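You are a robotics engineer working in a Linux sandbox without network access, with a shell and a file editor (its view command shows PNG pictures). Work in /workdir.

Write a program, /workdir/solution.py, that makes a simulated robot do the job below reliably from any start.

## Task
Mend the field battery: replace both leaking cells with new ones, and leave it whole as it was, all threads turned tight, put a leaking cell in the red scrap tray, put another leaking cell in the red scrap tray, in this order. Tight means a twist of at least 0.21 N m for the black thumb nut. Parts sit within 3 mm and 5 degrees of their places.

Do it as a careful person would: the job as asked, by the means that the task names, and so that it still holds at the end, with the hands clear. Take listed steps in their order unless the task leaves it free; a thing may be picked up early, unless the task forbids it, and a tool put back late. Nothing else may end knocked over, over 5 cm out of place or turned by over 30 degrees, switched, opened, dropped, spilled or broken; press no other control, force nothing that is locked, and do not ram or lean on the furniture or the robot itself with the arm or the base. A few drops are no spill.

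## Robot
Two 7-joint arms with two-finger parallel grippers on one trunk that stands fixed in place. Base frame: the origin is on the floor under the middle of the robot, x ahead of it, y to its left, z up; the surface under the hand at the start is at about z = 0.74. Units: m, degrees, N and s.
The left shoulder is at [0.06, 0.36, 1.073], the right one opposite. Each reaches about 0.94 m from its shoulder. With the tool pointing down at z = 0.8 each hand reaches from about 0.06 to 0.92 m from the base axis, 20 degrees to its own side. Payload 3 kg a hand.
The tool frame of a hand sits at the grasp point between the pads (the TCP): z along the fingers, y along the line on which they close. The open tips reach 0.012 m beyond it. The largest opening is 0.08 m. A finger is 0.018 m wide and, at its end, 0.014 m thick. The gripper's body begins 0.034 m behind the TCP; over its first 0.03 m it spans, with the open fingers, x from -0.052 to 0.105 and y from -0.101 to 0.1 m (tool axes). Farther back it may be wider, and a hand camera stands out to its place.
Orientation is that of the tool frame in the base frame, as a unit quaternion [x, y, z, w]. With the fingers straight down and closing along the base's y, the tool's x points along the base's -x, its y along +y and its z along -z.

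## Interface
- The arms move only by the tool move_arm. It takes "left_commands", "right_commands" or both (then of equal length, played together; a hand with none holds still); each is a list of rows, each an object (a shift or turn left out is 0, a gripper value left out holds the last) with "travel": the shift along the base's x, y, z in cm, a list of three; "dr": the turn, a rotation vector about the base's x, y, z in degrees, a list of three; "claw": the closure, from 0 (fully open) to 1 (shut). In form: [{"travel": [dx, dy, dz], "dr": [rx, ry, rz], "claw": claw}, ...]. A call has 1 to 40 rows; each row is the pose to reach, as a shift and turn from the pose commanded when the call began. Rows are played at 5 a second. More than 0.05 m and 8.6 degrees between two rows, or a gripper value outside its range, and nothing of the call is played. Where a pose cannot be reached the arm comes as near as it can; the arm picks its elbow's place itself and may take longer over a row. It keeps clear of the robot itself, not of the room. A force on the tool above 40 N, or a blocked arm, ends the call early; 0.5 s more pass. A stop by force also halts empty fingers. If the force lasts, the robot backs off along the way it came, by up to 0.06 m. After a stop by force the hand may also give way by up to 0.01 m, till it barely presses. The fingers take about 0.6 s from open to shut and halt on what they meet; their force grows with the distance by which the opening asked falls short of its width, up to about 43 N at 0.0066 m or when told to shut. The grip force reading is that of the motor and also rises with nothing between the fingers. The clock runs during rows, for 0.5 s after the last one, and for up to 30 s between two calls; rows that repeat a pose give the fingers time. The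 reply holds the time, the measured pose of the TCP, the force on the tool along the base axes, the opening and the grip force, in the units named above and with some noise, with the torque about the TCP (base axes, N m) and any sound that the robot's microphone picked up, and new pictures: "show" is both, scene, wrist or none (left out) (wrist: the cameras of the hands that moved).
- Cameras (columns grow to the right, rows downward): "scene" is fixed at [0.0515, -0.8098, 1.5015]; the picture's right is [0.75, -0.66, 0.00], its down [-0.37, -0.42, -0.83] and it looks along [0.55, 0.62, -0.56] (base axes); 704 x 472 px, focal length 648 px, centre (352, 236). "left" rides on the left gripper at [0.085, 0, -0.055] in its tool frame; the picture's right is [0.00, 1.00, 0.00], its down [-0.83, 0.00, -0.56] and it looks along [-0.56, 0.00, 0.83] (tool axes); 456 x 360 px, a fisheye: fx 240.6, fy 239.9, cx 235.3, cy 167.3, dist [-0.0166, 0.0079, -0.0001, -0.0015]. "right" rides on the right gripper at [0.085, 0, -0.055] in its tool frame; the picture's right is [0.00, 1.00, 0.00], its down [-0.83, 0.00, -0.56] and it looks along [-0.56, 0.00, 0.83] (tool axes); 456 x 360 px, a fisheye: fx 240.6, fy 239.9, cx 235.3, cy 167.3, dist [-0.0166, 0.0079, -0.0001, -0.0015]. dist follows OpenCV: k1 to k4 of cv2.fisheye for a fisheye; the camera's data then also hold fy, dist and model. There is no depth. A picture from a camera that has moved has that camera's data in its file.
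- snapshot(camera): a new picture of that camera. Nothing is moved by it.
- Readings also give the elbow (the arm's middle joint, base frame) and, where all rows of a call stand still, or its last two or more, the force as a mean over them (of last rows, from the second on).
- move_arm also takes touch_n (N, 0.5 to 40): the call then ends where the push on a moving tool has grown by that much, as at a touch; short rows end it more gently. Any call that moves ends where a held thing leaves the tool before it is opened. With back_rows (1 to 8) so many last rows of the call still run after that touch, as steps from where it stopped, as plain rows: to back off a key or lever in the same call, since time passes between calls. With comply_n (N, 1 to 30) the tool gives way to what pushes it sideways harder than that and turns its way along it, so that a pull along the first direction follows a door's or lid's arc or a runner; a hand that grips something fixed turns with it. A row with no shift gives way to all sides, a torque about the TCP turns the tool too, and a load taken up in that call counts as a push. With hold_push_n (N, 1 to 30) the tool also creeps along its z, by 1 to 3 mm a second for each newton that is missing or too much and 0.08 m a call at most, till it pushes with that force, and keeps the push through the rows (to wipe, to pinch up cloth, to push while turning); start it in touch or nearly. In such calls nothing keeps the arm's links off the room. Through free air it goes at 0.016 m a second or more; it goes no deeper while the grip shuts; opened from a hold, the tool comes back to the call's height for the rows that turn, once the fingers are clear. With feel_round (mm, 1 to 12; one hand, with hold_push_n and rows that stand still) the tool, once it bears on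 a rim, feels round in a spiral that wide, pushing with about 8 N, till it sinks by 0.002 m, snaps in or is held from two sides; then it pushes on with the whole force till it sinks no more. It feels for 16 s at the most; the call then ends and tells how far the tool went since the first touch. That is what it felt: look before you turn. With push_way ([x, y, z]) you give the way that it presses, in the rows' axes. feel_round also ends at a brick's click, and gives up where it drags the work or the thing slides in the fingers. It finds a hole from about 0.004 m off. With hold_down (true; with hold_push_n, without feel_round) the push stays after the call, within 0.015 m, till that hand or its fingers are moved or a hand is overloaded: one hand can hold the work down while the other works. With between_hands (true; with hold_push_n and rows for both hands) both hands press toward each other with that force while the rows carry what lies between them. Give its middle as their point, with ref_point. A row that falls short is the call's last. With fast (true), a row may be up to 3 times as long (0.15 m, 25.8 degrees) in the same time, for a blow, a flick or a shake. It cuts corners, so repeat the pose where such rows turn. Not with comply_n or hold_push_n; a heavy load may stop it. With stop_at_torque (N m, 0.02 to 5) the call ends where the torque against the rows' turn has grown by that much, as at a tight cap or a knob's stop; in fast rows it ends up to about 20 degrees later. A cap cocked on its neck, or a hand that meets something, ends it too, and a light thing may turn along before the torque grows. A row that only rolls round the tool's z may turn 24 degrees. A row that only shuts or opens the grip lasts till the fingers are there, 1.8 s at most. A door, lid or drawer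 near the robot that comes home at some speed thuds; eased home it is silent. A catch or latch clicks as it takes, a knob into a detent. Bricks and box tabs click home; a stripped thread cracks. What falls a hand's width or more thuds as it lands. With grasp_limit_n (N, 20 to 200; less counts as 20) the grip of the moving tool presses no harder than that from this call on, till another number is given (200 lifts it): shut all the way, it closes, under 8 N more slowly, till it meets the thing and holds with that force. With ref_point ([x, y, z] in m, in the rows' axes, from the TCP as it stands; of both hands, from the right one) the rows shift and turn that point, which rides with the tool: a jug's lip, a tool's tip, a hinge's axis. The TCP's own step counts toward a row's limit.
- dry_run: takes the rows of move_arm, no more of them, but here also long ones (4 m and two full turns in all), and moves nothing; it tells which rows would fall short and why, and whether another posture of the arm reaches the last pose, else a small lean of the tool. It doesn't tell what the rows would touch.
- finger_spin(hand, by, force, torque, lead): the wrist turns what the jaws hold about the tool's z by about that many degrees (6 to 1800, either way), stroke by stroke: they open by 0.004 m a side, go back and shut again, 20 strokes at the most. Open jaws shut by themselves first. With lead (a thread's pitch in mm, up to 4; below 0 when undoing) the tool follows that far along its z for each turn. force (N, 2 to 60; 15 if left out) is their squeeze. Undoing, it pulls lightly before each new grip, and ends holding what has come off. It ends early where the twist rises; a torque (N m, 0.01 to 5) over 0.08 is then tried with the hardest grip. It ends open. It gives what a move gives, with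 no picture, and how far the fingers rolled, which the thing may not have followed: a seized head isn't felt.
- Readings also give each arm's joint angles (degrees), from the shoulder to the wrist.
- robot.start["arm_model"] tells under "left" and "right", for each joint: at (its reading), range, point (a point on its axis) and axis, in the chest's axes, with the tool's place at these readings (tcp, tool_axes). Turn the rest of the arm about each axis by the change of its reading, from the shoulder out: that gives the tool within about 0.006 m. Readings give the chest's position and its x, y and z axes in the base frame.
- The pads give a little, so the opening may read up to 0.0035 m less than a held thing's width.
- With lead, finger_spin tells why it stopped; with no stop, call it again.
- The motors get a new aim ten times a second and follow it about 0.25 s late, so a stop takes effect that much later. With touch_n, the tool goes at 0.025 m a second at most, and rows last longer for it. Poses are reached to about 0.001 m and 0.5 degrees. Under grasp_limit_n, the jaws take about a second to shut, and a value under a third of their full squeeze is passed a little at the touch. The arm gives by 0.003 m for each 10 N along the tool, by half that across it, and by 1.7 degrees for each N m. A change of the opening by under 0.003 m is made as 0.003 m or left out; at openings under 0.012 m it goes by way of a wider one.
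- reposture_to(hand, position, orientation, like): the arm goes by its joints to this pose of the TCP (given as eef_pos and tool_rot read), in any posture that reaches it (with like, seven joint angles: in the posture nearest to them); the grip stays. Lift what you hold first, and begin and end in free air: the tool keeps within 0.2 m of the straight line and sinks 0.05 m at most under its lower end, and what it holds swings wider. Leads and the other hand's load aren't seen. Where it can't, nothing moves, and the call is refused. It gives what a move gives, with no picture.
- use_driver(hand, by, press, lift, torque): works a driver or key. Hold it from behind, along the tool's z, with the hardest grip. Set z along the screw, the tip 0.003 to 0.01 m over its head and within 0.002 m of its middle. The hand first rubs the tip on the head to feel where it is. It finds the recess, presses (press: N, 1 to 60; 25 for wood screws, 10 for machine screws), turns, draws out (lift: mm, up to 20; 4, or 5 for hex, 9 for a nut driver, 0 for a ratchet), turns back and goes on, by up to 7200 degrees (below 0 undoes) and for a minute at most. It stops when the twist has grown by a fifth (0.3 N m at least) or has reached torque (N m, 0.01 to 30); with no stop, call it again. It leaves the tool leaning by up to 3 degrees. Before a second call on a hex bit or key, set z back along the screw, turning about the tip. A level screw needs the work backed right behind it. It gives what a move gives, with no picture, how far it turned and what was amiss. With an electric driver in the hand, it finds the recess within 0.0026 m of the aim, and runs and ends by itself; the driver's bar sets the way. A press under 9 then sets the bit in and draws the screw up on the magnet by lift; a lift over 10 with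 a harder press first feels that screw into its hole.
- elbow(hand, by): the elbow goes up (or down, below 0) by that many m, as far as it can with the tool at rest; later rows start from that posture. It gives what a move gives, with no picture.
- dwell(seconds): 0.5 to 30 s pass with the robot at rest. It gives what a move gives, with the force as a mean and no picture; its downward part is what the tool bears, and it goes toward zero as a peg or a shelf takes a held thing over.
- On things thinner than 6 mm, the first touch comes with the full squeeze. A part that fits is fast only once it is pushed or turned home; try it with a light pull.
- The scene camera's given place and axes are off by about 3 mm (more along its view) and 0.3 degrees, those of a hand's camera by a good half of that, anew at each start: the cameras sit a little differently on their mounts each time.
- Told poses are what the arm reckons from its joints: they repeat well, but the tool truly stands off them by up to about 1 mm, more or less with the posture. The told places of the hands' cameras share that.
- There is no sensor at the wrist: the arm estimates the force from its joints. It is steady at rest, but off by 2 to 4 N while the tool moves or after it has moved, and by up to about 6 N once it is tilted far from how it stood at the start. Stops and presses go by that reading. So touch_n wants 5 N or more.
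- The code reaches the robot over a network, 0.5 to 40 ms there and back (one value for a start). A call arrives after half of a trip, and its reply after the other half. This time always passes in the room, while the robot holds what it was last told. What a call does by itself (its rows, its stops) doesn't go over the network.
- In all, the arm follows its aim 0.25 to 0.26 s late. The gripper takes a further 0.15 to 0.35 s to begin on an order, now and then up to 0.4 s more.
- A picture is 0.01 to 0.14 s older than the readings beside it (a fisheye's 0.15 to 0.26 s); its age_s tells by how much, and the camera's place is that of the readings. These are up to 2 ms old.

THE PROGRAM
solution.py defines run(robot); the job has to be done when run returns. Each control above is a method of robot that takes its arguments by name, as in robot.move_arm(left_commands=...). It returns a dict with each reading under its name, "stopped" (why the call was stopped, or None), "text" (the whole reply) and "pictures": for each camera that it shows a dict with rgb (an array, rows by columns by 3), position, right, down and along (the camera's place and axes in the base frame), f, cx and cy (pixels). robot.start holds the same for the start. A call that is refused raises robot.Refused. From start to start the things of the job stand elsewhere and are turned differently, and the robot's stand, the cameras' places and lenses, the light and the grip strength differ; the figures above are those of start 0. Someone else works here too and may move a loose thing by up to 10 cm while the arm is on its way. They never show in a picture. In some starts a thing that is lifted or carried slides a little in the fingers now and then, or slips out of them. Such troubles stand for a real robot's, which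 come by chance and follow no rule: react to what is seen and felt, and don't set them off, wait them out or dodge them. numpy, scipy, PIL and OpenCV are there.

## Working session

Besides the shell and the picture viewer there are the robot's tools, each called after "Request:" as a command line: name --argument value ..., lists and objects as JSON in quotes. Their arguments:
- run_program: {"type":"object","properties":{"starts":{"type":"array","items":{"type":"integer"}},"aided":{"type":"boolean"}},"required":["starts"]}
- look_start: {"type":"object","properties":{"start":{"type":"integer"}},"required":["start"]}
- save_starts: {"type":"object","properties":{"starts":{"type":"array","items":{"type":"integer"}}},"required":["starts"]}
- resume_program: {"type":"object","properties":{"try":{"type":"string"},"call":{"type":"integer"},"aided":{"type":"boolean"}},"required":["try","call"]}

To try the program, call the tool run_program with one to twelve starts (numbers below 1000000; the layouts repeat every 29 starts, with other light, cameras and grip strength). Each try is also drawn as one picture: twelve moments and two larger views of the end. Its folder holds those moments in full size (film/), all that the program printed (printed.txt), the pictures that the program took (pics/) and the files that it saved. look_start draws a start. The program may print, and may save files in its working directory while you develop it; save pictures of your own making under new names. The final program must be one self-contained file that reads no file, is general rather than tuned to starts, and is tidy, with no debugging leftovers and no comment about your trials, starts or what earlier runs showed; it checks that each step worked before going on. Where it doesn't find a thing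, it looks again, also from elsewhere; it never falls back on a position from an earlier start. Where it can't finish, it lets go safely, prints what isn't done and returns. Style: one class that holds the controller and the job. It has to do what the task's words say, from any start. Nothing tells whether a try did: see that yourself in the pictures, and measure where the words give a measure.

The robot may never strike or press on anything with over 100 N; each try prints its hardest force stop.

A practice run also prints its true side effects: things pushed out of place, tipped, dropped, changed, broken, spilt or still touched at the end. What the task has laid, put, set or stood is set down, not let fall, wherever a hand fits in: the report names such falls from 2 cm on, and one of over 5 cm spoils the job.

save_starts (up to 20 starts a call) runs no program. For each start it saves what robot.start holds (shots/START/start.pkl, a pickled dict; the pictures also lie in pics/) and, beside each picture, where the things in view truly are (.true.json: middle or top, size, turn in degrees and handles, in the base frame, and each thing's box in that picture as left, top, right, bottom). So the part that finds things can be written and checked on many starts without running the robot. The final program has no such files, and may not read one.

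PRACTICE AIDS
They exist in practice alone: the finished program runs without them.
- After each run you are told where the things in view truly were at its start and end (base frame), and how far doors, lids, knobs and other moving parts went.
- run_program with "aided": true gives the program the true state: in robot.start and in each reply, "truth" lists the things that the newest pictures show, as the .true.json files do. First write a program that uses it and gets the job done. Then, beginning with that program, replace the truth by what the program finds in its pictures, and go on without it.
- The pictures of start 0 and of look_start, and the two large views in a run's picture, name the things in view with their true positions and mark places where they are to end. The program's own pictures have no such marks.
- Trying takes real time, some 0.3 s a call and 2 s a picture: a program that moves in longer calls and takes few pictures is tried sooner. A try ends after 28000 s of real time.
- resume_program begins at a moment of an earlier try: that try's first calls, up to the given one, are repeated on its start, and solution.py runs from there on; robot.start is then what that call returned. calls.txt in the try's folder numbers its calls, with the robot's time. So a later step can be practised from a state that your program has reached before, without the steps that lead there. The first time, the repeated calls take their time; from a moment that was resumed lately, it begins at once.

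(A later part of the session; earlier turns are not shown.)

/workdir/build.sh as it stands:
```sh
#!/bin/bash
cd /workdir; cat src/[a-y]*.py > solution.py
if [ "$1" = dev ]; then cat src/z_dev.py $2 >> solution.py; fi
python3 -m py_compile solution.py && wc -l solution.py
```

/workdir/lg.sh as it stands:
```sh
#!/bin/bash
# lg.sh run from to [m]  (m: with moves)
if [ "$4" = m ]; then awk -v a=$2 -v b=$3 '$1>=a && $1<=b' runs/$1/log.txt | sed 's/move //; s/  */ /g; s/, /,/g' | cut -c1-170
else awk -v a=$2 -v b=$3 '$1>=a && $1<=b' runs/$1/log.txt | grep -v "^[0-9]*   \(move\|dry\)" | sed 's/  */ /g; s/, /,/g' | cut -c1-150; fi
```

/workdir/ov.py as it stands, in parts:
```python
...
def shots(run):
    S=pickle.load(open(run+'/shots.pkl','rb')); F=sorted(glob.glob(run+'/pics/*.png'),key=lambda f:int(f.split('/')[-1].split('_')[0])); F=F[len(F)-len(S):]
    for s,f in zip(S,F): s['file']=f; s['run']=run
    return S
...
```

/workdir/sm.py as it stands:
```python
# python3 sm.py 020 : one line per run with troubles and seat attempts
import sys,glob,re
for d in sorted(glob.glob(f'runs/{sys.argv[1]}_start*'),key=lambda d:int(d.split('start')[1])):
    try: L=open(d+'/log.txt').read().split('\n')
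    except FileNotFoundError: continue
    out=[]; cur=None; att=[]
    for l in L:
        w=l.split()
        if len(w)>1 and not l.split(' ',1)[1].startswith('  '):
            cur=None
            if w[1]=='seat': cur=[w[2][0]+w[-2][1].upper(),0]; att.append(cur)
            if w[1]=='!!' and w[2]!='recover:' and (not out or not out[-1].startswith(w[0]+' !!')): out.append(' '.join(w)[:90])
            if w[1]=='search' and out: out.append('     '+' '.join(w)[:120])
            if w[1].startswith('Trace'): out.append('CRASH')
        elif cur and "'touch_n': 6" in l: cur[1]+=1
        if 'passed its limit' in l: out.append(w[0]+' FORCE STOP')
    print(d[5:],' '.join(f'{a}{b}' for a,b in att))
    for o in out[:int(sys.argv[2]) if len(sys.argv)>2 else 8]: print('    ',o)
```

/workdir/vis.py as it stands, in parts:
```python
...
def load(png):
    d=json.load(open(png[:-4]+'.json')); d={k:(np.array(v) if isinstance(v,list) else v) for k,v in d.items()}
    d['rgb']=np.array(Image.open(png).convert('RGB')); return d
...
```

```bash
cd /workdir; ./build.sh; cmp solution.py solution_042.py && echo restored; python3 sm.py 043 14; grep -n "passed its limit" runs/043_*/log.txt | cut -c1-420
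```

```text
1549 solution.py
restored
043_start43 nR1 nR1 lR1 bR1 nR2 nL2
043_start44 nR1 nR1 lR1 lL0 lL0 lR0 bR0 nR0 nL0 nL0
     303 FORCE STOP
          317 search holder False 0.32 [0.6856, -0.0478, 0.74] up 1.00 1.6s
     317 !! seat: the link is not in its place
          343 search link True 0.64 [0.6107, -0.3346, 0.761] up -0.00 err [-2.6, 0.9, -0.0] tilt 90 5.6s
          343 search link False 0.67 PERCHED [0.684, -0.1411, 0.8073] up 1.00 err [-1.0, -0.1, -0.2] tilt 0 3.7s
          348 search link False 0.72 [0.6139, -0.3362, 0.761] up 0.00 err [0.5, -0.6, -0.0] tilt 90 0.4s
          351 search link True 0.82 [0.6143, -0.3354, 0.761] up -0.00 err [0.9, 0.3, -0.0] tilt 90 0.5s
     352 !! take: something is in the way to the link
          378 search link True 0.68 [0.6142, -0.3368, 0.761] up 0.00 err [-0.1, 0.8, -0.0] tilt 90 5.6s
          378 search link True 0.64 PERCHED [0.6862, 0.0439, 0.8085] up 1.00 err [1.4, 1.4, 1.0] tilt 0 2.7s
          378 search link True 0.63 PERCHED [0.6855, 0.0443, 0.8086] up 1.00 err [1.3, 1.5, 1.0] tilt 0 3.0s
          383 search link False 0.84 [0.6146, -0.3369, 0.761] up 0.00 err [0.3, 0.6, -0.0] tilt 90 0.5s
          386 search link False 0.72 [0.6146, -0.3368, 0.761] up -0.00 err [0.3, 0.6, -0.0] tilt 90 0.5s
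          400 search link False 0.65 [0.6126, -0.3791, 0.7465] up 1.00 err [0.6, 0.9, -0.0] tilt 0 0.6s
043_start49 nR1 nR1 lL1 bL1 nL1 nR1
043_start50 nR1 nL1 lL1 bL1 nL1 nR2
043_start52 nR1 nL2 lL1 bL1 nL1 nR1
     238 !! park: the leaking cell slipped out of the fingers
          263 search leaking cell True 0.84 [0.5468, 0.541, 0.7705] up 1.00 err [-0.2, 1.0, 0.5] tilt 0 2.2s
          263 search link False 0.65 PERCHED [0.6347, -0.0418, 0.8075] up 1.00 err [-0.3, 0.3, -0.0] tilt 0 3.2s
          268 search leaking cell False 0.87 [0.5464, 0.5404, 0.7705] up 1.00 err [-0.6, 0.4, 0.5] tilt 0 0.2s
          271 search leaking cell False 0.80 [0.5467, 0.5399, 0.7705] up 1.00 err [-0.3, -0.1, 0.5] tilt 0 0.2s
          364 search bar False 0.92 [0.4645, -0.0007, 0.746] up 1.00 err [-1.5, -0.7, 0.0] tilt 0 0.3s
          368 search bar False 0.80 [0.465, 0.0004, 0.746] up 1.00 err [-1.0, 0.4, 0.0] tilt 0 0.3s
          371 search bar True 0.91 [0.4651, -0.0008, 0.746] up 1.00 err [-0.9, -0.8, -0.0] tilt 0 0.4s
          615 search tray False 0.48 [0.6201, 0.3762, 0.76] up 1.00 err [-1.9, 3.2, 0.0] tilt 0 0.1s
043_start53 nR1 nR2 lR1 bL3 nL1 nR1
     260 !! take: the new cell slipped out of the fingers
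          285 search new cell False 0.01 [0.6424, -0.2657, 0.8894] up -1.00 err [-0.6, 5.3, 99.4] tilt 166 2.9s
          304 search new cell True 0.62 PERCHED [0.6421, -0.2718, 0.7905] up -0.97 err [-0.9, -0.8, 0.5] tilt 166 3.3s
          304 search link False 0.70 PERCHED [0.6841, -0.093, 0.8077] up 1.00 err [0.2, -0.1, 0.2] tilt 0 3.4s
          382 search bar False 0.86 [0.4971, -0.0019, 0.746] up 1.00 err [0.1, -1.9, 0.0] tilt 0 0.3s
          386 search bar False 0.90 [0.4971, -0.0011, 0.746] up 1.00 err [0.1, -1.1, 0.0] tilt 0 0.3s
          389 search bar False 0.90 [0.497, -0.0015, 0.746] up 1.00 err [0.0, -1.5, 0.0] tilt 0 0.5s
          646 search leaking cell True 0.59 [0.5129, 0.3635, 0.7565] up -0.00 err [-0.1, -1.5, -0.5] tilt 90 0.2s
     664 !! park: the leaking cell does not come to rest where it should
          675 search leaking cell False 0.47 [0.4487, 0.2759, 0.7705] up 1.00 err [0.7, -13.1, 0.5] tilt 180 0.2s
          701 search leaking cell True 0.83 [0.4477, 0.2886, 0.7705] up 1.00 err [-0.3, -0.4, 0.5] tilt 180 1.8s
          706 search leaking cell False 0.86 [0.4481, 0.2882, 0.7705] up 1.00 err [0.1, -0.8, 0.5] tilt 180 0.2s
          709 search leaking cell False 0.87 [0.4481, 0.2876, 0.7705] up 1.00 err [0.1, -1.4, 0.5] tilt 180 0.2s
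043_start54 nR1 nL1 lR1 bL1 nL1 nR1
043_start55 nR1 nR1 lL1 bR1 nR1 nL2
     240 !! park: the leaking cell slipped out of the fingers
          265 search leaking cell True 0.72 [0.5913, 0.5096, 0.7705] up 1.00 err [0.3, 0.6, 0.5] tilt 0 2.4s
          265 search link False 0.63 PERCHED [0.6837, -0.0908, 0.8075] up 1.00 err [-0.3, 1.1, 0.0] tilt 0 3.3s
          265 search link False 0.62 PERCHED [0.6852, 0.092, 0.8081] up 1.00 err [0.3, 0.0, 0.6] tilt 0 2.9s
          270 search leaking cell False 0.69 [0.591, 0.5093, 0.7705] up 1.00 err [0.0, 0.3, 0.5] tilt 0 0.2s
          273 search leaking cell True 0.60 [0.655, 0.4891, 0.7705] up 1.00 err [3.0, -0.9, 0.5] tilt 0 0.2s
          278 search leaking cell False 0.65 [0.6528, 0.4894, 0.7705] up 1.00 err [0.8, -0.6, 0.5] tilt 0 0.2s
          281 search leaking cell False 0.65 [0.6537, 0.489, 0.7705] up 1.00 err [1.7, -1.0, 0.5] tilt 0 0.2s
          369 search bar False 0.85 [0.4787, 0.0014, 0.746] up 1.00 err [-1.3, 0.4, 0.0] tilt 0 0.3s
          373 search bar False 0.92 [0.4785, 0.0012, 0.746] up 1.00 err [-1.5, 0.2, 0.0] tilt 0 0.5s
          376 search bar False 0.81 [0.4783, 0.0022, 0.746] up 1.00 err [-1.7, 1.2, 0.0] tilt 0 0.5s
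043_start56 nR1 nR1 lR1 bR1 nR2 nL2
043_start57 nR1 nR1 nR1 lR1 bL3 nL1 nR1
     270 !! seat: the new cell is not in its place
          370 search bar False 0.88 [0.4003, -0.0011, 0.746] up 1.00 err [-0.7, -0.1, 0.0] tilt 0 0.3s
          374 search bar False 0.93 [0.4007, -0.0005, 0.746] up 1.00 err [-0.3, 0.5, 0.0] tilt 0 0.3s
          377 search bar False 0.91 [0.4008, -0.0017, 0.746] up 1.00 err [-0.2, -0.7, 0.0] tilt 0 0.4s
043_start58 nR1 nR1 lR1 bR1 nR2 nL2
043_start59 nR1 nR1 lR1 bL1 nL2 nR1
runs/043_start44/log.txt:389:303   move r t502.9 1r [] 1.0 {'grasp_limit_n': 200} -> [0.5214, -0.3207, 0.7537] [87.9, 0.2, 0.1] F[-0.6, 0.1, -0.3] T0.07 w0.0418 j7 -59.2 ['stopped in row 1 (right hand): the force on the tool passed its limit at 40 N (the readings are from after the stop); the commanded pose is now the measured one']
```

```bash
cd /workdir; ./lg.sh 043_start44 292 320 m | cut -c1-200; echo; ./lg.sh 043_start44 340 470 | grep -v "look #\|search.*False" | cut -c1-140 | head -90
```

```text
292 r t489.6 2r [0.0,0.0,3.0] -> [0.6854,-0.0255,0.8308] [88.8,0.2,-0.0] F[-1.6,0.7,-0.5] T0.13 w0.0493 j7 -46.4 
293 look #54
293 fit holder 0.73 at [0.6849,-0.0476,0.74] h88.9 up 1.0 moved [-0.0,0.9,0.0] 
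293 fit new cell 0.74 at [0.6856,-0.0232,0.7783] h-91.0 up 1.0 moved [0.3,1.4,0.0] err [0.6,2.8,0.3] tilt 0
293 take link [right] t489.6
294 r t491.0 3r [0.0,0.0,4.17] -> [0.6853,-0.0257,0.8727] [88.8,0.3,-0.0] F[0.0,0.2,-0.2] T0.09 w0.0493 j7 -47.3 
295 grasp [0.0,0.0,7.0] [88.0,0.0,0.0] w0.0418 o0.066 gap 0.042 easy True merit 0.080 0.1s
296 r t493.7 10r [-16.42,-29.31,-0.01] -> [0.5203,-0.3188,0.8727] [88.4,-0.2,-0.1] F[-0.1,1.8,-0.1] T0.14 w0.0493 j7 -77.5 
297 r t494.8 1r [] 0.1775000000000001 -> [0.5204,-0.3187,0.8728] [88.4,-0.2,-0.1] F[-0.4,1.6,0.0] T0.14 w0.0654 j7 -77.5 
298 look #55
298 fit link 0.86 at [0.5212,-0.3205,0.7465] h88.3 up 1.0 moved [0.0,-1.7,0.0] err [0.2,-0.5,0.0] tilt 0
299 r t495.8 2r [0.08,-0.18,0.0] -> [0.5217,-0.3206,0.8728] [88.4,-0.2,-0.1] F[-1.0,1.3,-0.2] T0.14 w0.0654 j7 -77.7 
300 r t500.1 19r [-0.05,0.01,-9.13] {'touch_n': 8} -> [0.5206,-0.3201,0.7811] [88.4,0.2,0.1] F[-2.2,3.5,0.5] T0.04 w0.0654 j7 -62.5 
301 look #56
301 fit link 0.73 at [0.5209,-0.3204,0.7465] h88.0 up 1.0 moved [-0.3,0.1,0.0] err [-0.1,-0.4,0.0] tilt 0
302 r t501.9 6r [0.03,-0.03,-2.76] {'touch_n': 8} -> [0.5214,-0.3207,0.7536] [87.9,0.2,0.1] F[-1.6,0.5,0.7] T0.01 w0.0654 j7 -59.1 
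303 r t502.9 1r [] 1.0 {'grasp_limit_n': 200} -> [0.5214,-0.3207,0.7537] [87.9,0.2,0.1] F[-0.6,0.1,-0.3] T0.07 w0.0418 j7 -59.2 ['stopped in row 1 (right hand): the force
304 look #57
304 fit link 0.63 at [0.5216,-0.32,0.7464] h87.9 up 1.0 moved [0.2,0.3,-0.1] err [0.6,1.0,-0.1] tilt 0
305 r t504.4 4r [0.0,0.0,1.7] {'touch_n': 25} -> [0.5214,-0.3202,0.7708] [87.9,0.2,0.1] F[-1.3,-0.7,-2.3] T0.08 w0.0422 j7 -60.9 
306 r t505.7 4r [0.0,0.0,10.29] -> [0.5215,-0.3204,0.8738] [87.9,0.2,0.1] F[-2.0,0.8,-0.9] T0.12 w0.0418 j7 -76.0 
306 seat link [right] t505.7
307 r t508.0 9r [16.33,27.25,-0.02] -> [0.6845,-0.0475,0.8731] [88.7,0.5,0.2] F[-0.6,-0.4,-0.3] T0.0 w0.0418 j7 -48.2 
308 look #58
308 grip link 0.05 [-0.8,-0.2,17.6] pitch 0.2 tilt 0.0 err [-0.3,-89.8,48.0] tilt 0
308 fit holder 0.72 at [0.6858,-0.0478,0.74] h88.6 up 1.0 moved [0.9,-0.2,0.0] 
309 r t509.6 2r [0.0,0.0,1.1] -> [0.6842,-0.0485,0.8843] [88.7,0.5,0.2] F[-2.5,1.2,0.0] T0.0 w0.0418 j7 -48.5 
310 r t510.6 2r [0.15,0.04,-0.02] -> [0.6859,-0.0478,0.8843] [88.7,0.0,0.0] F[-3.0,0.4,0.7] T0.04 w0.0418 j7 -48.7 
311 r t512.9 9r [-0.02,-0.03,-4.02] {'touch_n': 8} -> [0.6856,-0.0482,0.8439] [88.7,0.0,0.0] F[-2.7,-0.5,1.7] T0.23 w0.0418 j7 -47.9 
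312 look #59
312 grip link 0.05 [-0.8,-0.1,17.9] pitch 0.2 tilt 0.0 err [0.7,-90.5,18.5] tilt 0
312 fit holder 0.84 at [0.6853,-0.048,0.74] h88.8 up 1.0 moved [-0.5,-0.2,0.0] 
313 r t514.2 1r [-0.03,-0.01,-0.05] {'touch_n': 8} -> [0.6857,-0.0482,0.844] [88.7,0.5,0.2] F[-2.5,-0.3,1.0] T0.22 w0.0418 j7 -47.8 
314 r t517.1 12r [0.0,0.0,-2.3] {'touch_n': 6} -> [0.686,-0.048,0.8207] [88.7,0.5,0.2] F[-1.4,0.8,1.7] T0.12 w0.0418 j7 -47.4 
315 r t518.5 1r [] 0.2775000000000001 -> [0.686,-0.048,0.8207] [88.7,0.5,0.2] F[-1.4,0.7,1.7] T0.11 w0.0577 j7 -47.4 
316 r t519.4 2r [0.0,0.0,3.0] -> [0.6852,-0.0481,0.851] [88.7,0.5,0.2] F[-1.2,-0.1,-1.6] T0.11 w0.0577 j7 -47.9 
317 look #60
317 fit holder 0.32 at [0.6856,-0.0478,0.74] h88.7 up 1.0 moved [0.2,0.2,0.0] 
317 search holder False 0.32 [0.6856,-0.0478,0.74] up 1.00 1.6s
317 fit link 0.02 at [0.6867,-0.0493,0.8075] h88.6 up 1.0 moved [1.0,-1.9,0.0] err [1.7,91.7,0.0] tilt 0
317 !! seat: the link is not in its place
317 recover link [right] t519.4
318 r t522.0 1r [] 0.2775000000000001 -> [0.6851,-0.048,0.8507] [88.7,0.5,0.2] F[-1.2,-0.2,-1.5] T0.11 w0.0577 j7 -47.9 
319 r t522.9 2r [0.0,0.0,2.19] -> [0.6856,-0.0483,0.873] [88.7,0.5,0.2] F[-3.3,1.3,-0.9] T0.07 w0.0577 j7 -48.5 
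320 r t523.9 1r [] 0.0 -> [0.6857,-0.0483,0.873] [88.7,0.5,0.2] F[-3.2,1.4,-0.8] T0.09 w0.0797 j7 -48.5 

343 fit holder 0.67 at [0.6857,-0.0488,0.74] h88.9 up 1.0 moved [0.1,-1.0,0.0] 
343 fit leaking cell 0.72 at [0.5767,0.2884,0.7705] h45.9 up -1.0 moved [0.1,0.4,0.0] err [0.7,0.4,0.5] tilt 180
343 fit leaking cell 0.79 at [0.48,0.2401,0.7705] h-45.2 up 1.0 moved [0.0,0.6,0.0] err [-1.0,-0.9,0.5] tilt 0
343 fit bar 0.68 at [0.5143,-0.0466,0.746] h88.1 up 1.0 moved [1.7,0.3,0.0] err [1.3,2.4,0.0] tilt 0
343 fit nut 0.70 at [0.5903,-0.2377,0.7475] h-141.3 up 1.0 moved [-3.9,2.1,0.0] err [-1.7,2.3,-0.5] tilt 0
343 fit nut 0.71 at [0.5952,0.1293,0.7475] h-10.3 up 1.0 moved [2.7,1.6,0.0] err [3.2,1.3,-0.5] tilt 0
343 fit tray 0.55 at [0.7292,0.2862,0.76] h89.7 up 1.0 moved [4.7,1.7,0.0] err [1.2,4.2,0.0] tilt 0
343 fit link 0.01 at [0.6855,-0.0487,0.8074] h87.3 up 1.0 moved [-0.3,-0.3,-0.1] err [0.5,-91.7,-0.1] tilt 0
343 seated link False err [1.7,91.7,0.0] tilt 0
343 search link True 0.64 [0.6107,-0.3346,0.761] up -0.00 err [-2.6,0.9,-0.0] tilt 90 5.6s
343 fit link 0.67 at [0.684,-0.1411,0.8073] h88.5 up 1.0 moved [0.1,-0.3,-0.3] err [-1.0,-0.1,-0.2] tilt 0
343 seated link True err [-1.1,0.2,0.0] tilt 0
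343 fit link 0.80 at [0.6873,0.0436,0.8073] h88.9 up 1.0 moved [-0.2,0.3,-0.2] err [2.3,0.5,-0.2] tilt 0
343 seated link True err [2.5,0.2,0.0] tilt 0
344 take link [right] t563.7
345 grasp [14.0,12.0,2.0] [41.0,25.0,0.0] w0.017 o0.041 gap 0.012 easy False merit 0.017 0.2s
348 fit link 0.68 at [0.6139,-0.3362,0.761] h131.2 up -0.0 moved [3.2,-1.6,0.0] err [0.5,-0.6,-0.0] tilt 90
351 fit link 0.72 at [0.6141,-0.3354,0.761] h131.7 up 0.0 moved [0.2,0.7,0.0] err [0.7,0.2,-0.0] tilt 90
351 search link True 0.82 [0.6143,-0.3354,0.761] up -0.00 err [0.9,0.3,-0.0] tilt 90 0.5s
352 !! take: something is in the way to the link
352 recover link [right] t575.1
378 fit holder 0.61 at [0.6898,-0.05,0.74] h89.3 up 1.0 moved [4.1,-1.2,0.0] 
378 fit leaking cell 0.85 at [0.5765,0.2887,0.7705] h45.9 up -1.0 moved [-0.2,0.3,0.0] err [0.5,0.7,0.5] tilt 180
378 fit leaking cell 0.57 at [0.4808,0.2414,0.7705] h-45.2 up 1.0 moved [0.8,1.3,0.0] err [-0.2,0.4,0.5] tilt 0
378 fit bar 0.59 at [0.5165,-0.047,0.746] h88.6 up 1.0 moved [2.2,-0.4,0.0] err [3.5,2.0,0.0] tilt 0
378 fit nut 0.81 at [0.5938,-0.2389,0.7475] h-141.3 up 1.0 moved [3.5,-1.2,0.0] err [1.8,1.1,-0.5] tilt 0
378 fit nut 0.72 at [0.5933,0.1291,0.7475] h-10.3 up 1.0 moved [-1.8,-0.3,0.0] err [1.3,1.1,-0.5] tilt 0
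378 fit tray 0.48 at [0.7241,0.2862,0.76] h89.6 up 1.0 moved [-5.1,0.0,0.0] err [-3.9,4.2,0.0] tilt 0
378 seated link False err [-0.1,2.3,-0.0] tilt 90
378 search link True 0.68 [0.6142,-0.3368,0.761] up 0.00 err [-0.1,0.8,-0.0] tilt 90 5.6s
378 fit link 0.72 at [0.6891,-0.1412,0.8069] h88.7 up 1.0 moved [0.5,0.7,-0.7] err [4.1,-0.3,-0.6] tilt 0
378 seated link True err [3.6,-0.9,0.0] tilt 0
378 fit link 0.60 at [0.6883,0.0422,0.8059] h89.4 up 1.0 moved [-2.7,0.2,-1.6] err [3.2,-0.6,-1.6] tilt 0
378 search link True 0.64 PERCHED [0.6862,0.0439,0.8085] up 1.00 err [1.4,1.4,1.0] tilt 0 2.7s
378 seated link False err [6.0,-1.0,0.0] tilt 0
378 search link True 0.63 PERCHED [0.6855,0.0443,0.8086] up 1.00 err [1.3,1.5,1.0] tilt 0 3.0s
379 take link [right] t623.1
380 grasp [14.0,12.0,2.0] [41.0,10.0,0.0] w0.017 o0.041 gap 0.013 easy False merit 0.005 0.2s
383 fit link 0.84 at [0.6146,-0.3369,0.761] h130.8 up 0.0 moved [0.4,-0.1,0.0] err [0.3,0.6,-0.0] tilt 90
386 fit link 0.76 at [0.6146,-0.3368,0.761] h130.6 up 0.0 moved [-0.1,0.0,0.0] err [0.3,0.6,-0.0] tilt 90
389 fit link 0.71 at [0.6152,-0.3366,0.7607] h130.9 up 0.0 moved [0.5,0.5,-0.3] err [0.9,0.9,-0.3] tilt 90
391 park link [right] t638.9
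395 grip link 0.61 [17.6,-0.1,5.3] pitch -39.0 tilt 41.2 err [0.8,1.2,0.5] tilt 41
400 fit link 0.65 at [0.6126,-0.3791,0.7465] h133.4 up 1.0 moved [4.2,4.6,0.0] err [0.6,0.9,-0.0] tilt 0
402 take link [left] t656.1
403 grasp [1.0,0.0,7.0] [-90.0,0.0,0.0] w0.0418 o0.066 gap 0.011 easy True merit 0.063 0.3s
406 fit link 0.87 at [0.6848,0.0423,0.8072] h89.7 up 1.0 moved [-0.6,-1.9,-1.4] err [-0.1,-0.6,-0.3] tilt 0
409 fit link 0.73 at [0.6853,0.0421,0.8086] h90.0 up 1.0 moved [0.5,-0.2,1.4] err [0.3,-0.9,1.1] tilt 0
412 fit link 0.70 at [0.686,0.042,0.8079] h89.8 up 1.0 moved [0.1,-0.2,-0.7] err [0.1,-1.1,0.4] tilt 0
414 seat link [left] t670.3
416 grip link 0.69 [-0.7,0.1,8.5] pitch -0.8 tilt 0.0 err [0.0,-0.7,-1.0] tilt 0
416 fit holder 0.30 at [0.6884,-0.05,0.74] h88.6 up 1.0 moved [-1.4,-0.0,0.0] 
416 !! seat: the holder is not where it was
416 recover link link [left] t671.2
416 park link [left] t671.2
419 grip link 0.66 [-0.9,0.1,8.0] pitch -0.8 tilt 0.0 err [0.5,-0.9,-0.6] tilt 0
424 fit link 0.80 at [0.6082,0.4017,0.7465] h89.2 up 1.0 moved [0.2,0.6,0.0] err [0.2,-0.3,-0.0] tilt 0
450 fit holder 0.69 at [0.6853,-0.0489,0.74] h90.0 up 1.0 moved [-4.6,1.1,0.0] 
450 fit leaking cell 0.81 at [0.5759,0.2885,0.7705] h45.9 up -1.0 moved [-0.6,-0.2,0.0] err [-0.1,0.5,0.5] tilt 180
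450 fit leaking cell 0.89 at [0.4798,0.2407,0.7705] h-45.2 up 1.0 moved [-1.1,-0.6,0.0] err [-1.2,-0.3,0.5] tilt 0
450 fit bar 0.62 at [0.5135,-0.0491,0.746] h89.5 up 1.0 moved [-3.0,-2.1,0.0] err [0.5,-0.1,0.0] tilt 0
450 fit nut 0.75 at [0.5928,-0.2393,0.7475] h-141.3 up 1.0 moved [-1.0,-0.4,0.0] err [0.8,0.7,-0.5] tilt 0
450 fit nut 0.94 at [0.5925,0.1281,0.7475] h-10.3 up 1.0 moved [-0.9,-1.0,0.0] err [0.5,0.1,-0.5] tilt 0
450 fit tray 0.55 at [0.7246,0.2862,0.76] h89.4 up 1.0 moved [0.5,0.0,0.0] 
450 fit link 0.53 at [0.6112,-0.3801,0.7465] h134.2 up 1.0 moved [-1.4,-1.0,0.0] err [-0.8,-0.1,-0.0] tilt 0
450 seated link False err [0.2,-0.3,-0.0] tilt 0
450 search link True 0.74 [0.6073,0.4022,0.7465] up 1.00 err [-0.7,0.2,0.0] tilt 0 1.9s
450 fit link 0.71 at [0.6854,-0.141,0.8071] h89.9 up 1.0 moved [0.1,-0.1,-0.5] err [0.5,0.1,-0.4] tilt 0
450 seated link True err [0.3,0.1,0.0] tilt 0
451 take link [left] t722.3
452 grasp [0.0,0.0,7.0] [-91.0,0.0,0.0] w0.0418 o0.066 gap 0.020 easy True merit 0.073 0.1s
455 fit link 0.86 at [0.6079,0.4025,0.7465] h89.1 up 1.0 moved [0.6,0.3,0.0] err [-0.1,0.5,0.0] tilt 0
458 fit link 0.76 at [0.6082,0.4026,0.7465] h89.2 up 1.0 moved [0.3,0.1,0.0] err [0.2,0.6,0.0] tilt 0
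461 fit link 0.81 at [0.6085,0.402,0.7464] h89.0 up 1.0 moved [0.2,-0.6,-0.1] err [-0.5,0.0,-0.1] tilt 0
463 seat link [left] t738.9
465 grip link 0.60 [0.0,0.1,7.0] pitch 0.0 tilt 0.0 err [0.4,-0.6,-0.3] tilt 0
465 fit holder 0.78 at [0.6851,-0.0491,0.74] h90.0 up 1.0 moved [-0.2,-0.2,0.0] 
468 grip link 0.65 [-0.2,0.0,7.2] pitch 0.0 tilt 0.0 err [-0.9,-0.6,-0.3] tilt 0
468 fit holder 0.71 at [0.6848,-0.0502,0.74] h90.0 up 1.0 moved [-0.3,-1.1,0.0] 
```

```bash
cd /workdir; ./lg.sh 043_start57 258 300 | cut -c1-140 | head -32; echo; ./lg.sh 043_start53 640 676 m | cut -c1-165; echo; ./lg.sh 043_start44 470 560 | grep "!!\|holder" | cut -c1-130; python3 - <<'E'
import glob,re,numpy as np,collections
D=collections.defaultdict(list)
for f in glob.glob('/workdir/runs/043*/log.txt')+glob.glob('/workdir/runs/036*/log.txt'):
    for l in open(f):
        m=re.match(r'\d+\s+grip (\D+) (\d\.\d\d)',l)
        if m: D[m[1]].append(float(m[2]))
for k,v in D.items(): print(k,len(v),np.sort(v)[:8],np.median(v))
E
```

```text
258 look #45
258 fit new cell 0.75 at [0.6622,-0.2642,0.776] h0.0 up -1.0 moved [-0.3,0.1,-0.1] err [0.2,0.8,-1.0] tilt 180
260 seat new cell [right] t448.1
262 look #46
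262 grip new cell 0.61 [0.4,0.2,21.3] pitch 0.0 tilt 0.1 err [-0.2,0.8,-0.3] tilt 180
262 fit holder 0.85 at [0.584,-0.0002,0.74] h89.6 up 1.0 moved [0.1,0.1,0.0] 
265 look #47
265 grip new cell 0.54 [0.3,0.3,21.7] pitch 0.0 tilt 0.1 err [-0.4,1.1,-0.3] tilt 180
265 fit holder 0.78 at [0.5831,0.0005,0.74] h89.9 up 1.0 moved [-0.9,0.7,0.0] 
270 look #48
270 fit holder 0.79 at [0.5837,0.0007,0.74] h89.8 up 1.0 moved [0.6,0.2,0.0] 
270 fit new cell 0.28 at [0.5838,-0.0224,0.7783] h29.7 up -1.0 moved [0.1,-0.1,0.0] err [-0.2,1.6,0.3] tilt 180
270 !! seat: the new cell is not in its place
270 recover new cell [right] t463.4
276 look #49
279 look #50
282 look #51
285 look #52
288 look #53
290 look #54
294 look #55
296 look #56
296 fit holder 0.76 at [0.5836,0.0003,0.74] h89.8 up 1.0 moved [-0.1,-0.4,0.0] 
296 fit leaking cell 0.91 at [0.3672,0.2879,0.7705] h44.9 up -1.0 moved [-0.3,-1.4,0.0] err [-0.8,-1.1,0.5] tilt 180
296 fit leaking cell 0.77 at [0.3849,0.401,0.7705] h-0.3 up 1.0 moved [-0.4,0.5,0.0] err [-1.1,-0.0,0.5] tilt 0
296 fit link 0.83 at [0.3973,-0.2711,0.7465] h90.5 up 1.0 moved [-1.1,2.3,0.0] err [-0.7,0.9,-0.0] tilt 0
296 fit bar 0.67 at [0.4004,-0.0005,0.746] h89.7 up 1.0 moved [0.8,0.3,0.0] err [-0.6,0.5,0.0] tilt 0
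296 fit nut 0.92 at [0.495,-0.1914,0.7475] h-160.6 up 1.0 moved [-0.3,0.8,0.0] err [0.0,1.6,-0.5] tilt 0
296 fit nut 0.89 at [0.4799,0.0964,0.7475] h-30.4 up 1.0 moved [-0.2,0.9,0.0] err [-0.1,1.4,-0.5] tilt 0
296 fit tray 0.57 at [0.5165,0.2942,0.76] h77.7 up 1.0 moved [0.8,0.8,0.0] err [-3.5,0.2,0.0] tilt 0
296 fit new cell 0.77 at [0.6806,-0.0981,0.7698] h0.0 up 1.0 moved [-0.8,-0.8,-2.2] err [-0.4,0.9,-0.2] tilt 0
296 fit new cell 0.75 at [0.5836,-0.023,0.7779] h89.8 up -1.0 moved [0.0,-0.3,-0.4] err [-0.4,1.0,-0.1] tilt 180

640 l t972.8 2r [0.0,0.0,3.0] -> [0.6847,0.1609,0.8701] [-100.4,0.1,0.1] F[2.0,1.4,-1.6] T0.06 w0.0451 j7 -60.2 
641 look #109
641 fit holder 0.55 at [0.6825,-0.0004,0.74] h89.1 up 1.0 moved [0.8,-0.9,0.0] 
641 fit nut 0.93 at [0.6845,0.1598,0.8335] h-111.2 up 1.0 moved [-0.3,-0.1,0.0] err [0.5,-0.2,0.5] tilt 0
641 take leaking cell [left] t972.8
642 l t974.1 2r [0.0,0.0,0.24] -> [0.6846,0.161,0.8724] [-100.4,0.1,0.1] F[0.6,1.5,-3.0] T0.04 w0.0451 j7 -60.3 
643 grasp [0.0,0.0,22.0] [-120.0,0.0,0.0] w0.0328 o0.057 gap 0.028 easy True merit 0.078 0.1s
644 l t976.1 7r [-15.85,14.33,0.01] -> [0.5256,0.304,0.8724] [-119.7,-0.2,0.3] F[2.6,1.4,-1.0] T0.08 w0.0451 j7 -90.5 
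645 l t977.2 1r [] 0.2899999999999999 -> [0.5257,0.3038,0.8725] [-119.7,-0.2,0.3] F[2.5,1.3,-0.9] T0.1 w0.0573 j7 -90.5 
646 look #110
646 fit leaking cell 0.00 at [0.5261,0.3043,0.7705] h45.8 up -1.0 moved [0.0,0.0,0.0] err [13.1,-60.7,13.5] tilt 90
646 search leaking cell True 0.59 [0.5129,0.3635,0.7565] up -0.00 err [-0.1,-1.5,-0.5] tilt 90 0.2s
647 grasp [-3.0,14.0,2.0] [-77.0,40.0,0.0] w0.0328 o0.057 gap 0.005 easy False merit 0.017 0.6s
648 l t979.0 2r [0.0,0.0,0.29] -> [0.526,0.304,0.8754] [-119.7,-0.2,0.3] F[1.9,0.8,-2.0] T0.09 w0.0573 j7 -91.1 
649 l t981.3 9r [-1.63,7.31,0.0] -> [0.5095,0.3771,0.8756] [-77.0,40.3,-0.1] F[0.2,2.2,-0.9] T0.24 w0.0573 j7 -28.1 
650 l t982.0 1r [] 0.2899999999999999 -> [0.5094,0.377,0.8757] [-77.2,40.3,-0.1] F[0.4,2.2,-1.1] T0.26 w0.0573 j7 -28.1 
651 look #111
651 fit leaking cell 0.72 at [0.5143,0.3634,0.7565] h13.5 up -0.0 moved [1.4,-0.0,0.0] err [1.3,-1.6,-0.5] tilt 90
652 l t983.0 2r [0.16,0.01,0.0] -> [0.511,0.3771,0.8759] [-76.1,39.9,0.3] F[0.2,2.1,-0.8] T0.24 w0.0573 j7 -27.8 
653 l t987.1 18r [0.0,-0.0,-8.94] {'touch_n': 8} -> [0.5115,0.3773,0.7859] [-76.7,40.1,-0.8] F[-0.7,0.5,0.0] T0.28 w0.0573 j7 -18.1 
654 look #112
654 fit leaking cell 0.77 at [0.5142,0.3626,0.7565] h13.6 up -0.0 moved [-0.1,-0.8,0.0] err [1.2,-2.4,-0.5] tilt 90
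655 l t988.9 6r [-0.06,-0.1,-2.74] {'touch_n': 8} -> [0.5107,0.3759,0.7591] [-76.5,40.0,-0.0] F[0.0,1.1,-0.2] T0.11 w0.0573 j7 -15.2 
656 l t990.7 1r [] 1.0 {'grasp_limit_n': 200} -> [0.5109,0.3758,0.7592] [-76.4,39.6,0.3] F[0.9,1.0,-0.2] T0.13 w0.0323 j7 -15.1 
657 look #113
657 fit leaking cell 0.79 at [0.5141,0.3625,0.7565] h13.5 up -0.0 moved [0.1,-0.1,0.0] err [1.1,-2.5,0.5] tilt 90
658 l t992.5 6r [0.0,0.0,2.8] {'touch_n': 25} -> [0.5108,0.3762,0.787] [-76.4,39.7,0.2] F[2.3,2.6,-2.3] T0.2 w0.0323 j7 -17.5 
659 l t993.8 4r [0.0,0.0,9.76] -> [0.5106,0.3756,0.8843] [-76.4,39.7,0.2] F[0.5,2.6,-1.1] T0.27 w0.0323 j7 -29.0 
659 park leaking cell [left] t993.8
661 l t997.3 15r [-0.55,-3.96,0.02] -> [0.5053,0.3369,0.8848] [-0.0,-31.7,0.1] F[1.1,0.6,-3.2] T0.05 w0.0323 j7 -23.1 
662 look #114
662 grip leaking cell 0.81 [-12.4,-0.0,-6.9] pitch -31.8 tilt 18.6 err [1.2,-0.2,2.2] tilt 161
663 l t1001.0 24r [-0.02,-0.09,-11.53] {'touch_n': 8} -> [0.5052,0.3358,0.8219] [-0.0,-31.7,0.1] F[1.8,-0.3,-2.1] T0.25 w0.0323 j7 5.8 ['left hand out of reach,appro
664 l t1002.9 15r [0.0,0.0,-2.2] {'touch_n': 6} -> [0.5069,0.336,0.8146] [-0.0,-30.9,0.1] F[1.9,1.5,-1.6] T0.09 w0.0323 j7 6.0 ['left hand out of reach,approached as
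664 !! park: the leaking cell does not come to rest where it should
664 recover leaking cell leaking cell [left] t1002.9
665 l t1004.0 3r [0.0,0.0,6.97] -> [0.5068,0.3351,0.8839] [-0.0,-30.9,0.1] F[1.6,1.1,-1.9] T-0.01 w0.0323 j7 0.1 
665 park leaking cell [left] t1004.0
666 dry left hand would fall short: row 13 (row 13: joint 6 at its end (1 is at the shoulder); short by 0.004 m and 0.0 degrees; another posture of the arm re
667 dry left hand would fall short: row 13 (row 13: joint 6 at its end (1 is at the shoulder); short by 0.087 m and 0.0 degrees; another posture of the arm re
669 l t1008.2 13r [-5.88,-5.62,-0.23] -> [0.4476,0.2794,0.8821] [-90.1,-31.8,0.0] F[0.7,-0.2,-2.7] T-0.06 w0.0323 j7 -55.3 
670 look #115
670 grip leaking cell 0.75 [-12.2,-0.0,-6.5] pitch -32.0 tilt 18.4 err [0.6,-0.5,2.1] tilt 161
671 l t1013.5 23r [0.04,-0.05,-11.22] {'touch_n': 8} -> [0.4483,0.2791,0.7696] [-90.1,-31.8,0.2] F[2.4,-0.3,-1.6] T0.07 w0.0323 j7 -53.1 
672 l t1015.6 15r [0.0,0.0,-2.2] {'touch_n': 6} -> [0.4487,0.2785,0.7626] [-90.1,-31.8,0.2] F[1.4,1.6,0.0] T0.15 w0.0323 j7 -52.8 ["stopped in row 8 (left hand): the
673 l t1016.7 1r [] 0.39 -> [0.4481,0.2792,0.7625] [-90.1,-31.8,0.2] F[1.7,0.2,0.5] T0.04 w0.0493 j7 -52.9 
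674 l t1017.6 2r [0.0,0.0,3.0] -> [0.4478,0.2793,0.7926] [-90.1,-31.8,0.2] F[1.3,-0.6,-0.8] T-0.2 w0.0493 j7 -54.0 
675 look #116
675 fit leaking cell 0.46 at [0.4487,0.2759,0.7705] h-0.1 up 1.0 moved [0.1,4.3,0.0] err [0.7,-13.1,0.5] tilt 180
675 search leaking cell False 0.47 [0.4487,0.2759,0.7705] up 1.00 err [0.7,-13.1,0.5] tilt 180 0.2s
676 l t1018.6 1r [] 0.38375000000000004 -> [0.4477,0.2793,0.7926] [-90.1,-31.8,0.2] F[1.7,-0.3,-1.1] T-0.24 w0.0493 j7 -54.1 

473 fit holder 0.78 at [0.6858,-0.0504,0.74] h90.0 up 1.0 moved [1.0,-0.2,0.0] 
473 search holder False 0.79 [0.6858,-0.0504,0.74] up 1.00 0.9s
489 fit holder 0.75 at [0.6857,-0.0485,0.74] h88.9 up 1.0 moved [-0.1,1.9,0.0] 
489 search holder False 0.76 [0.6857,-0.0485,0.74] up 1.00 0.9s
492 fit holder 0.72 at [0.686,-0.0481,0.74] h88.7 up 1.0 moved [0.3,0.4,0.0] 
492 search holder False 0.72 [0.686,-0.0481,0.74] up 1.00 0.9s
497 fit holder 0.80 at [0.6861,-0.0484,0.74] h88.8 up 1.0 moved [0.1,-0.3,0.0] 
497 search holder False 0.80 [0.6861,-0.0484,0.74] up 1.00 0.9s
514 fit holder 0.72 at [0.6856,-0.0512,0.74] h88.9 up 1.0 moved [-0.4,-2.7,0.0] 
514 search holder False 0.72 [0.6856,-0.0512,0.74] up 1.00 0.9s
517 fit holder 0.80 at [0.686,-0.05,0.74] h88.9 up 1.0 moved [0.4,1.1,0.0] 
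517 search holder False 0.80 [0.686,-0.05,0.74] up 1.00 0.9s
522 fit holder 0.83 at [0.6857,-0.0494,0.74] h89.0 up 1.0 moved [-0.3,0.7,0.0] 
522 search holder False 0.83 [0.6857,-0.0494,0.74] up 1.00 0.9s
527 fit holder 0.78 at [0.6862,-0.0475,0.74] h88.9 up 1.0 moved [0.5,1.9,0.0] 
527 search holder False 0.77 [0.6862,-0.0475,0.74] up 1.00 0.9s
542 fit holder 0.77 at [0.6893,-0.0493,0.74] h88.6 up 1.0 moved [3.1,-1.8,0.0] 
542 search holder False 0.76 [0.6893,-0.0493,0.74] up 1.00 0.2s
545 fit holder 0.71 at [0.6887,-0.0489,0.74] h88.8 up 1.0 moved [-0.6,0.5,0.0] 
545 search holder False 0.71 [0.6887,-0.0489,0.74] up 1.00 0.2s
550 fit holder 0.75 at [0.6888,-0.0476,0.74] h88.7 up 1.0 moved [0.1,1.2,0.0] 
550 search holder False 0.75 [0.6888,-0.0476,0.74] up 1.00 0.9s
nut 121 [0.59 0.61 0.62 0.71 0.71 0.71 0.72 0.72] 0.87
bar 61 [0.7  0.71 0.72 0.73 0.73 0.74 0.75 0.76] 0.83
link 61 [0.05 0.05 0.49 0.52 0.52 0.56 0.56 0.56] 0.65
leaking cell 76 [0.53 0.57 0.58 0.58 0.58 0.61 0.63 0.65] 0.77
new cell 82 [0.44 0.52 0.52 0.52 0.54 0.54 0.55 0.56] 0.7
```

```bash
cd /workdir; python3 - <<'E'
import pickle,numpy as np
S=pickle.load(open('runs/043_start53/shots.pkl','rb'))
last=None
for k,s in enumerate(S):
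    T=[(tuple(x['centre']),x['tilt']) for x in s['truth'] or [] if x['name']=='leaking cell' and 'centre' in x and x['centre'][1]>.2]
    if k>40 and T: print(k,s['n'],s['hand'],np.round(s['pose'][0],2),T) if (T!=last or k>104) and k<112 else 0; last=T or last
E
./lg.sh 043_start53 560 643 m | grep " l t" | awk 'NR<14' | cut -c1-130; python3 - <<'E'
import glob,cv2,numpy as np
F=sorted(glob.glob('/workdir/runs/042_start44/pics/*.png'),key=lambda f:int(f.split('/')[-1].split('_')[0]))
ims=[]
for f in F[-27:-9]:
    im=cv2.resize(cv2.imread(f),(228,180),interpolation=cv2.INTER_AREA); cv2.putText(im,f.split('/')[-1][:-4],(3,14),0,.45,(0,255,255),1); ims.append(im)
cv2.imwrite('/workdir/v/a.png',np.vstack([np.hstack(ims[i:i+6]) for i in range(0,18,6)]))
E
```

```text
41 241 left [0.59 0.42 0.92] [((0.591, 0.417, 0.891), 0), ((0.527, 0.305, 0.77), 180)]
42 246 left [0.59 0.42 0.83] [((0.593, 0.417, 0.77), 0), ((0.527, 0.305, 0.77), 180)]
105 555 right [ 0.68 -0.16  0.87] [((0.593, 0.417, 0.77), 0), ((0.527, 0.305, 0.77), 180)]
106 594 right [ 0.68 -0.16  0.87] [((0.593, 0.417, 0.77), 0), ((0.527, 0.305, 0.77), 180)]
107 599 left [0.68 0.16 0.9 ] [((0.593, 0.417, 0.77), 0), ((0.527, 0.305, 0.77), 180)]
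108 602 left [0.68 0.16 0.87] [((0.593, 0.417, 0.77), 0), ((0.527, 0.305, 0.77), 180)]
109 641 left [0.68 0.16 0.87] [((0.593, 0.417, 0.77), 0), ((0.527, 0.305, 0.77), 180)]
110 646 left [0.53 0.3  0.87] [((0.593, 0.417, 0.77), 0), ((0.513, 0.365, 0.757), 90)]
111 651 left [0.51 0.38 0.88] [((0.593, 0.417, 0.77), 0), ((0.513, 0.365, 0.757), 90)]
597 l t931.9 13r [30.48,-31.81,-11.96] -> [0.6837,0.1616,0.9003] [-90.1,-0.2,0.0] F[0.8,1.5,-1.5] T-0.05 w0.0451 j7 -52.4 
598 l t933.2 1r [] 0.33375 -> [0.6836,0.1618,0.9004] [-90.1,-0.2,0.0] F[1.2,1.5,-1.6] T-0.02 w0.0531 j7 -52.4 
600 l t934.4 2r [0.1,-0.2,0.0] -> [0.6858,0.1598,0.9003] [-90.1,-0.2,0.0] F[0.3,-0.3,-4.1] T0.08 w0.0531 j7 -52.3 
601 l t936.3 7r [-0.12,-0.0,-3.2] {'touch_n': 8} -> [0.6845,0.1594,0.8677] [-90.2,0.5,-0.0] F[-0.3,2.2,0.1] T0.1 w0.0531 j7 -50.1 
603 l t938.4 6r [-0.01,0.14,-2.74] {'touch_n': 8} -> [0.6843,0.1606,0.841] [-89.7,0.0,0.0] F[0.5,0.4,-0.5] T0.09 w0.0531 j7 -49.3 
604 l t940.3 7r [0.0,0.0,0.0] -> [0.6844,0.1615,0.8408] [60.3,-0.1,0.2] F[0.2,-0.2,-0.7] T0.26 w0.0531 j7 85.6 
605 l t941.2 2r [-0.0,-0.07,-0.05] -> [0.6843,0.1598,0.8408] [59.8,-0.1,0.2] F[-1.0,0.7,-1.0] T0.23 w0.0531 j7 85.4 
606 l t943.0 1r [] 1.0 {'grasp_limit_n': 200} -> [0.6844,0.1596,0.8407] [59.9,-0.0,-0.2] F[-1.1,0.6,-0.5] T0.25 w0.0291 j7 85.3 
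607 l t943.7 1r [0.0,0.0,0.0] -> [0.6843,0.1597,0.8406] [39.9,0.0,0.0] F[0.5,0.8,-1.2] T0.19 w0.0291 j7 68.0 
608 l t944.4 1r [0.0,0.0,0.0] -> [0.6843,0.1598,0.8405] [19.9,0.0,0.0] F[1.2,0.8,-2.0] T0.31 w0.0291 j7 49.8 
609 l t945.1 1r [0.0,0.0,0.0] -> [0.6842,0.16,0.8405] [0.0,0.0,0.0] F[0.2,1.0,0.1] T0.13 w0.0291 j7 31.8 
610 l t945.9 1r [0.0,0.0,0.0] -> [0.6843,0.1601,0.8404] [-20.1,0.0,0.1] F[-0.3,-1.4,0.3] T0.24 w0.0291 j7 13.5 
611 l t946.6 1r [0.0,0.0,0.0] -> [0.6843,0.1602,0.8404] [-40.0,-0.3,0.1] F[0.2,0.9,-0.6] T0.48 w0.0291 j7 -3.8 
```

View /workdir/v/a.png

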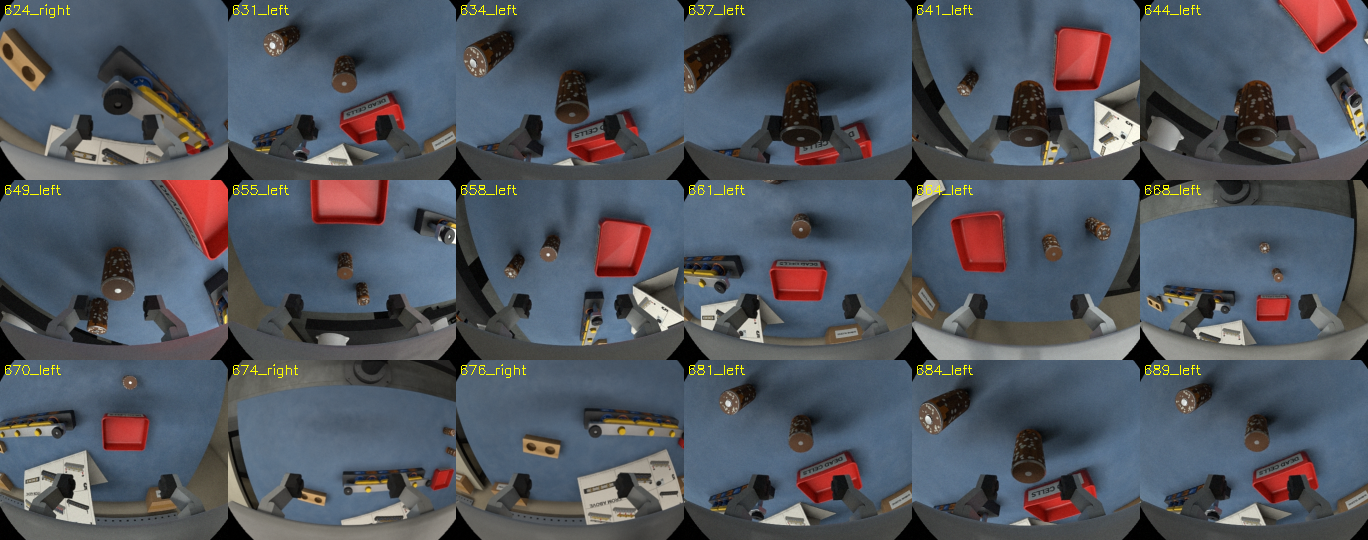

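```bash
cd /workdir; grep -h "fit tray" runs/043_*/log.txt runs/036_*/log.txt | awk '{print $4}' | sort -n | awk '{a[NR]=$1} END{print NR, a[1],a[2],a[3],a[4],a[5],a[int(NR/4)],a[int(NR/2)],a[NR]}'; grep -B3 "fit tray" runs/043_start44/log.txt runs/043_start59/log.txt | grep "look #\|fit tray" | tail -8 | cut -c1-150; ./build.sh dev; cat dev.py | head -60
```

```text
48 0.37 0.39 0.40 0.41 0.43 0.48 0.54 0.75
runs/043_start44/log.txt-810   look #156
runs/043_start44/log.txt:810   fit tray 0.37 at [0.7248, 0.2844, 0.76] h89.1 up 1.0 moved [-0.3, -0.9, 0.0] err [-3.2, 2.4, 0.0] tilt 0
runs/043_start44/log.txt-833   look #161
runs/043_start44/log.txt:833   fit tray 0.53 at [0.7238, 0.2831, 0.76] h89.1 up 1.0 moved [-1.0, -1.3, 0.0] err [-4.2, 1.1, 0.0] tilt 0
runs/043_start59/log.txt-576   look #92
runs/043_start59/log.txt:576   fit tray 0.47 at [0.4968, 0.282, 0.76] h56.4 up 1.0 moved [-1.0, -2.6, 0.0] err [-3.2, -0.0, 0.0] tilt 0
runs/043_start59/log.txt-599   look #97
runs/043_start59/log.txt:599   fit tray 0.45 at [0.4977, 0.2817, 0.76] h57.0 up 1.0 moved [0.9, -0.3, 0.0] err [-2.3, -0.3, 0.0] tilt 0
1668 solution.py
import numpy as np, cv2, json, pickle, glob, re
from PIL import Image
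from scipy.spatial.transform import Rotation as Rot
from vis import load
def module(parts=None):
    import types
    m=types.ModuleType('m'); src=''.join(open(f).read() for f in (parts or sorted(glob.glob('src/[a-y]*.py'))))
    exec(compile(src,'solution_dev','exec'),m.__dict__); return m
def bare(m):
    s=m.BatteryMender.__new__(m.BatteryMender); s.mount={h:np.zeros(6) for h in('left','right')}; s.things=[]; s.held=None; s.bench_hue={}; G=m.GRID; s.bare=(abs(G[...,0]-.55)<.2)&(abs(G[...,1])<.55); return s
def probe(run):
    J=json.load(open(run+'/log.json')); F=sorted(glob.glob(run+'/pics/*.png'))[3:]
    return [(t,c,load(f),tr,l) for (t,c,tr,l),f in zip(J,F)]
def pk(run):
    return [(t,c,r['pictures'][c],r.get('truth'),l) for t,c,r,l in pickle.load(open(run+'/log.pkl','rb'))]
def view(s,e):
    t,c,p,tr,l=e
    return s.make_view(p,c,np.array(l[c+'_eef_pos']),Rot.from_quat(l[c+'_tool_rot']).as_matrix(),l[c+'_grip_width'])
def overlay(s,v,groups,others=(),z=2,box=None):
    im=cv2.resize(v.told['rgb'],None,fx=z,fy=z,interpolation=cv2.INTER_CUBIC)
    im=(255*(im/255.)**.75).astype(np.uint8)
    for g in groups:
        o=[t for h in groups if h is not g for t in h]+list(others)
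        P,px,n=s.traces(v,g,o)
        if not len(P): continue
        gap,w=s.nearest_edges(v,px,n,2)
        for p,a,b in zip(px,gap,w):
            cv2.circle(im,tuple(np.round(((p+.5)*z-.5)*16).astype(int)),14,(0,255,0) if abs(a)<1.3 and b>.3 else (255,0,255),-1,cv2.LINE_AA,4)
    if box is not None: im=im[box[1]*z:box[3]*z,box[0]*z:box[2]*z]
    return im
def sheet(ims,out,cols):
    h=max(i.shape[0] for i in ims);w=max(i.shape[1] for i in ims)
    W=np.zeros((h*((len(ims)+cols-1)//cols),w*cols,3),np.uint8)
    for k,i in enumerate(ims): W[h*(k//cols):h*(k//cols)+i.shape[0],w*(k%cols):w*(k%cols)+i.shape[1]]=i
    Image.fromarray(W).save(out)
def battery(s,m,c,yaw=90,parts='hclbn'):
    R=s.yawed(yaw); c=np.array([c[0],c[1],.74]); T=[s.thing('holder',c,R)]
    at=lambda u,z:c+R@[u,0,z]
    for i,u in enumerate(m.POCKETS): T.append(s.thing('new cell',at(u,.0383),R@(m.FLIPPED if i%2==0 else np.eye(3))))
    for u in(-.092,0,.092): T.append(s.thing('link',at(u,.0675),R))
    T.append(s.thing('bar',at(0,.08),R))
    for u in(-.16,.16): T.append(s.thing('nut',at(u,.0935),R))
    return T

def paint(v):
    im=np.zeros(v.colours.shape+(3,),np.uint8)
    for bit,c in((1,(150,200,255)),(2,(0,0,255)),(4,(170,170,170)),(8,(70,70,70)),(16,(200,100,0)),(32,(255,240,0)),(64,(255,0,0))): im[v.colours&bit>0]=c
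    return im
```

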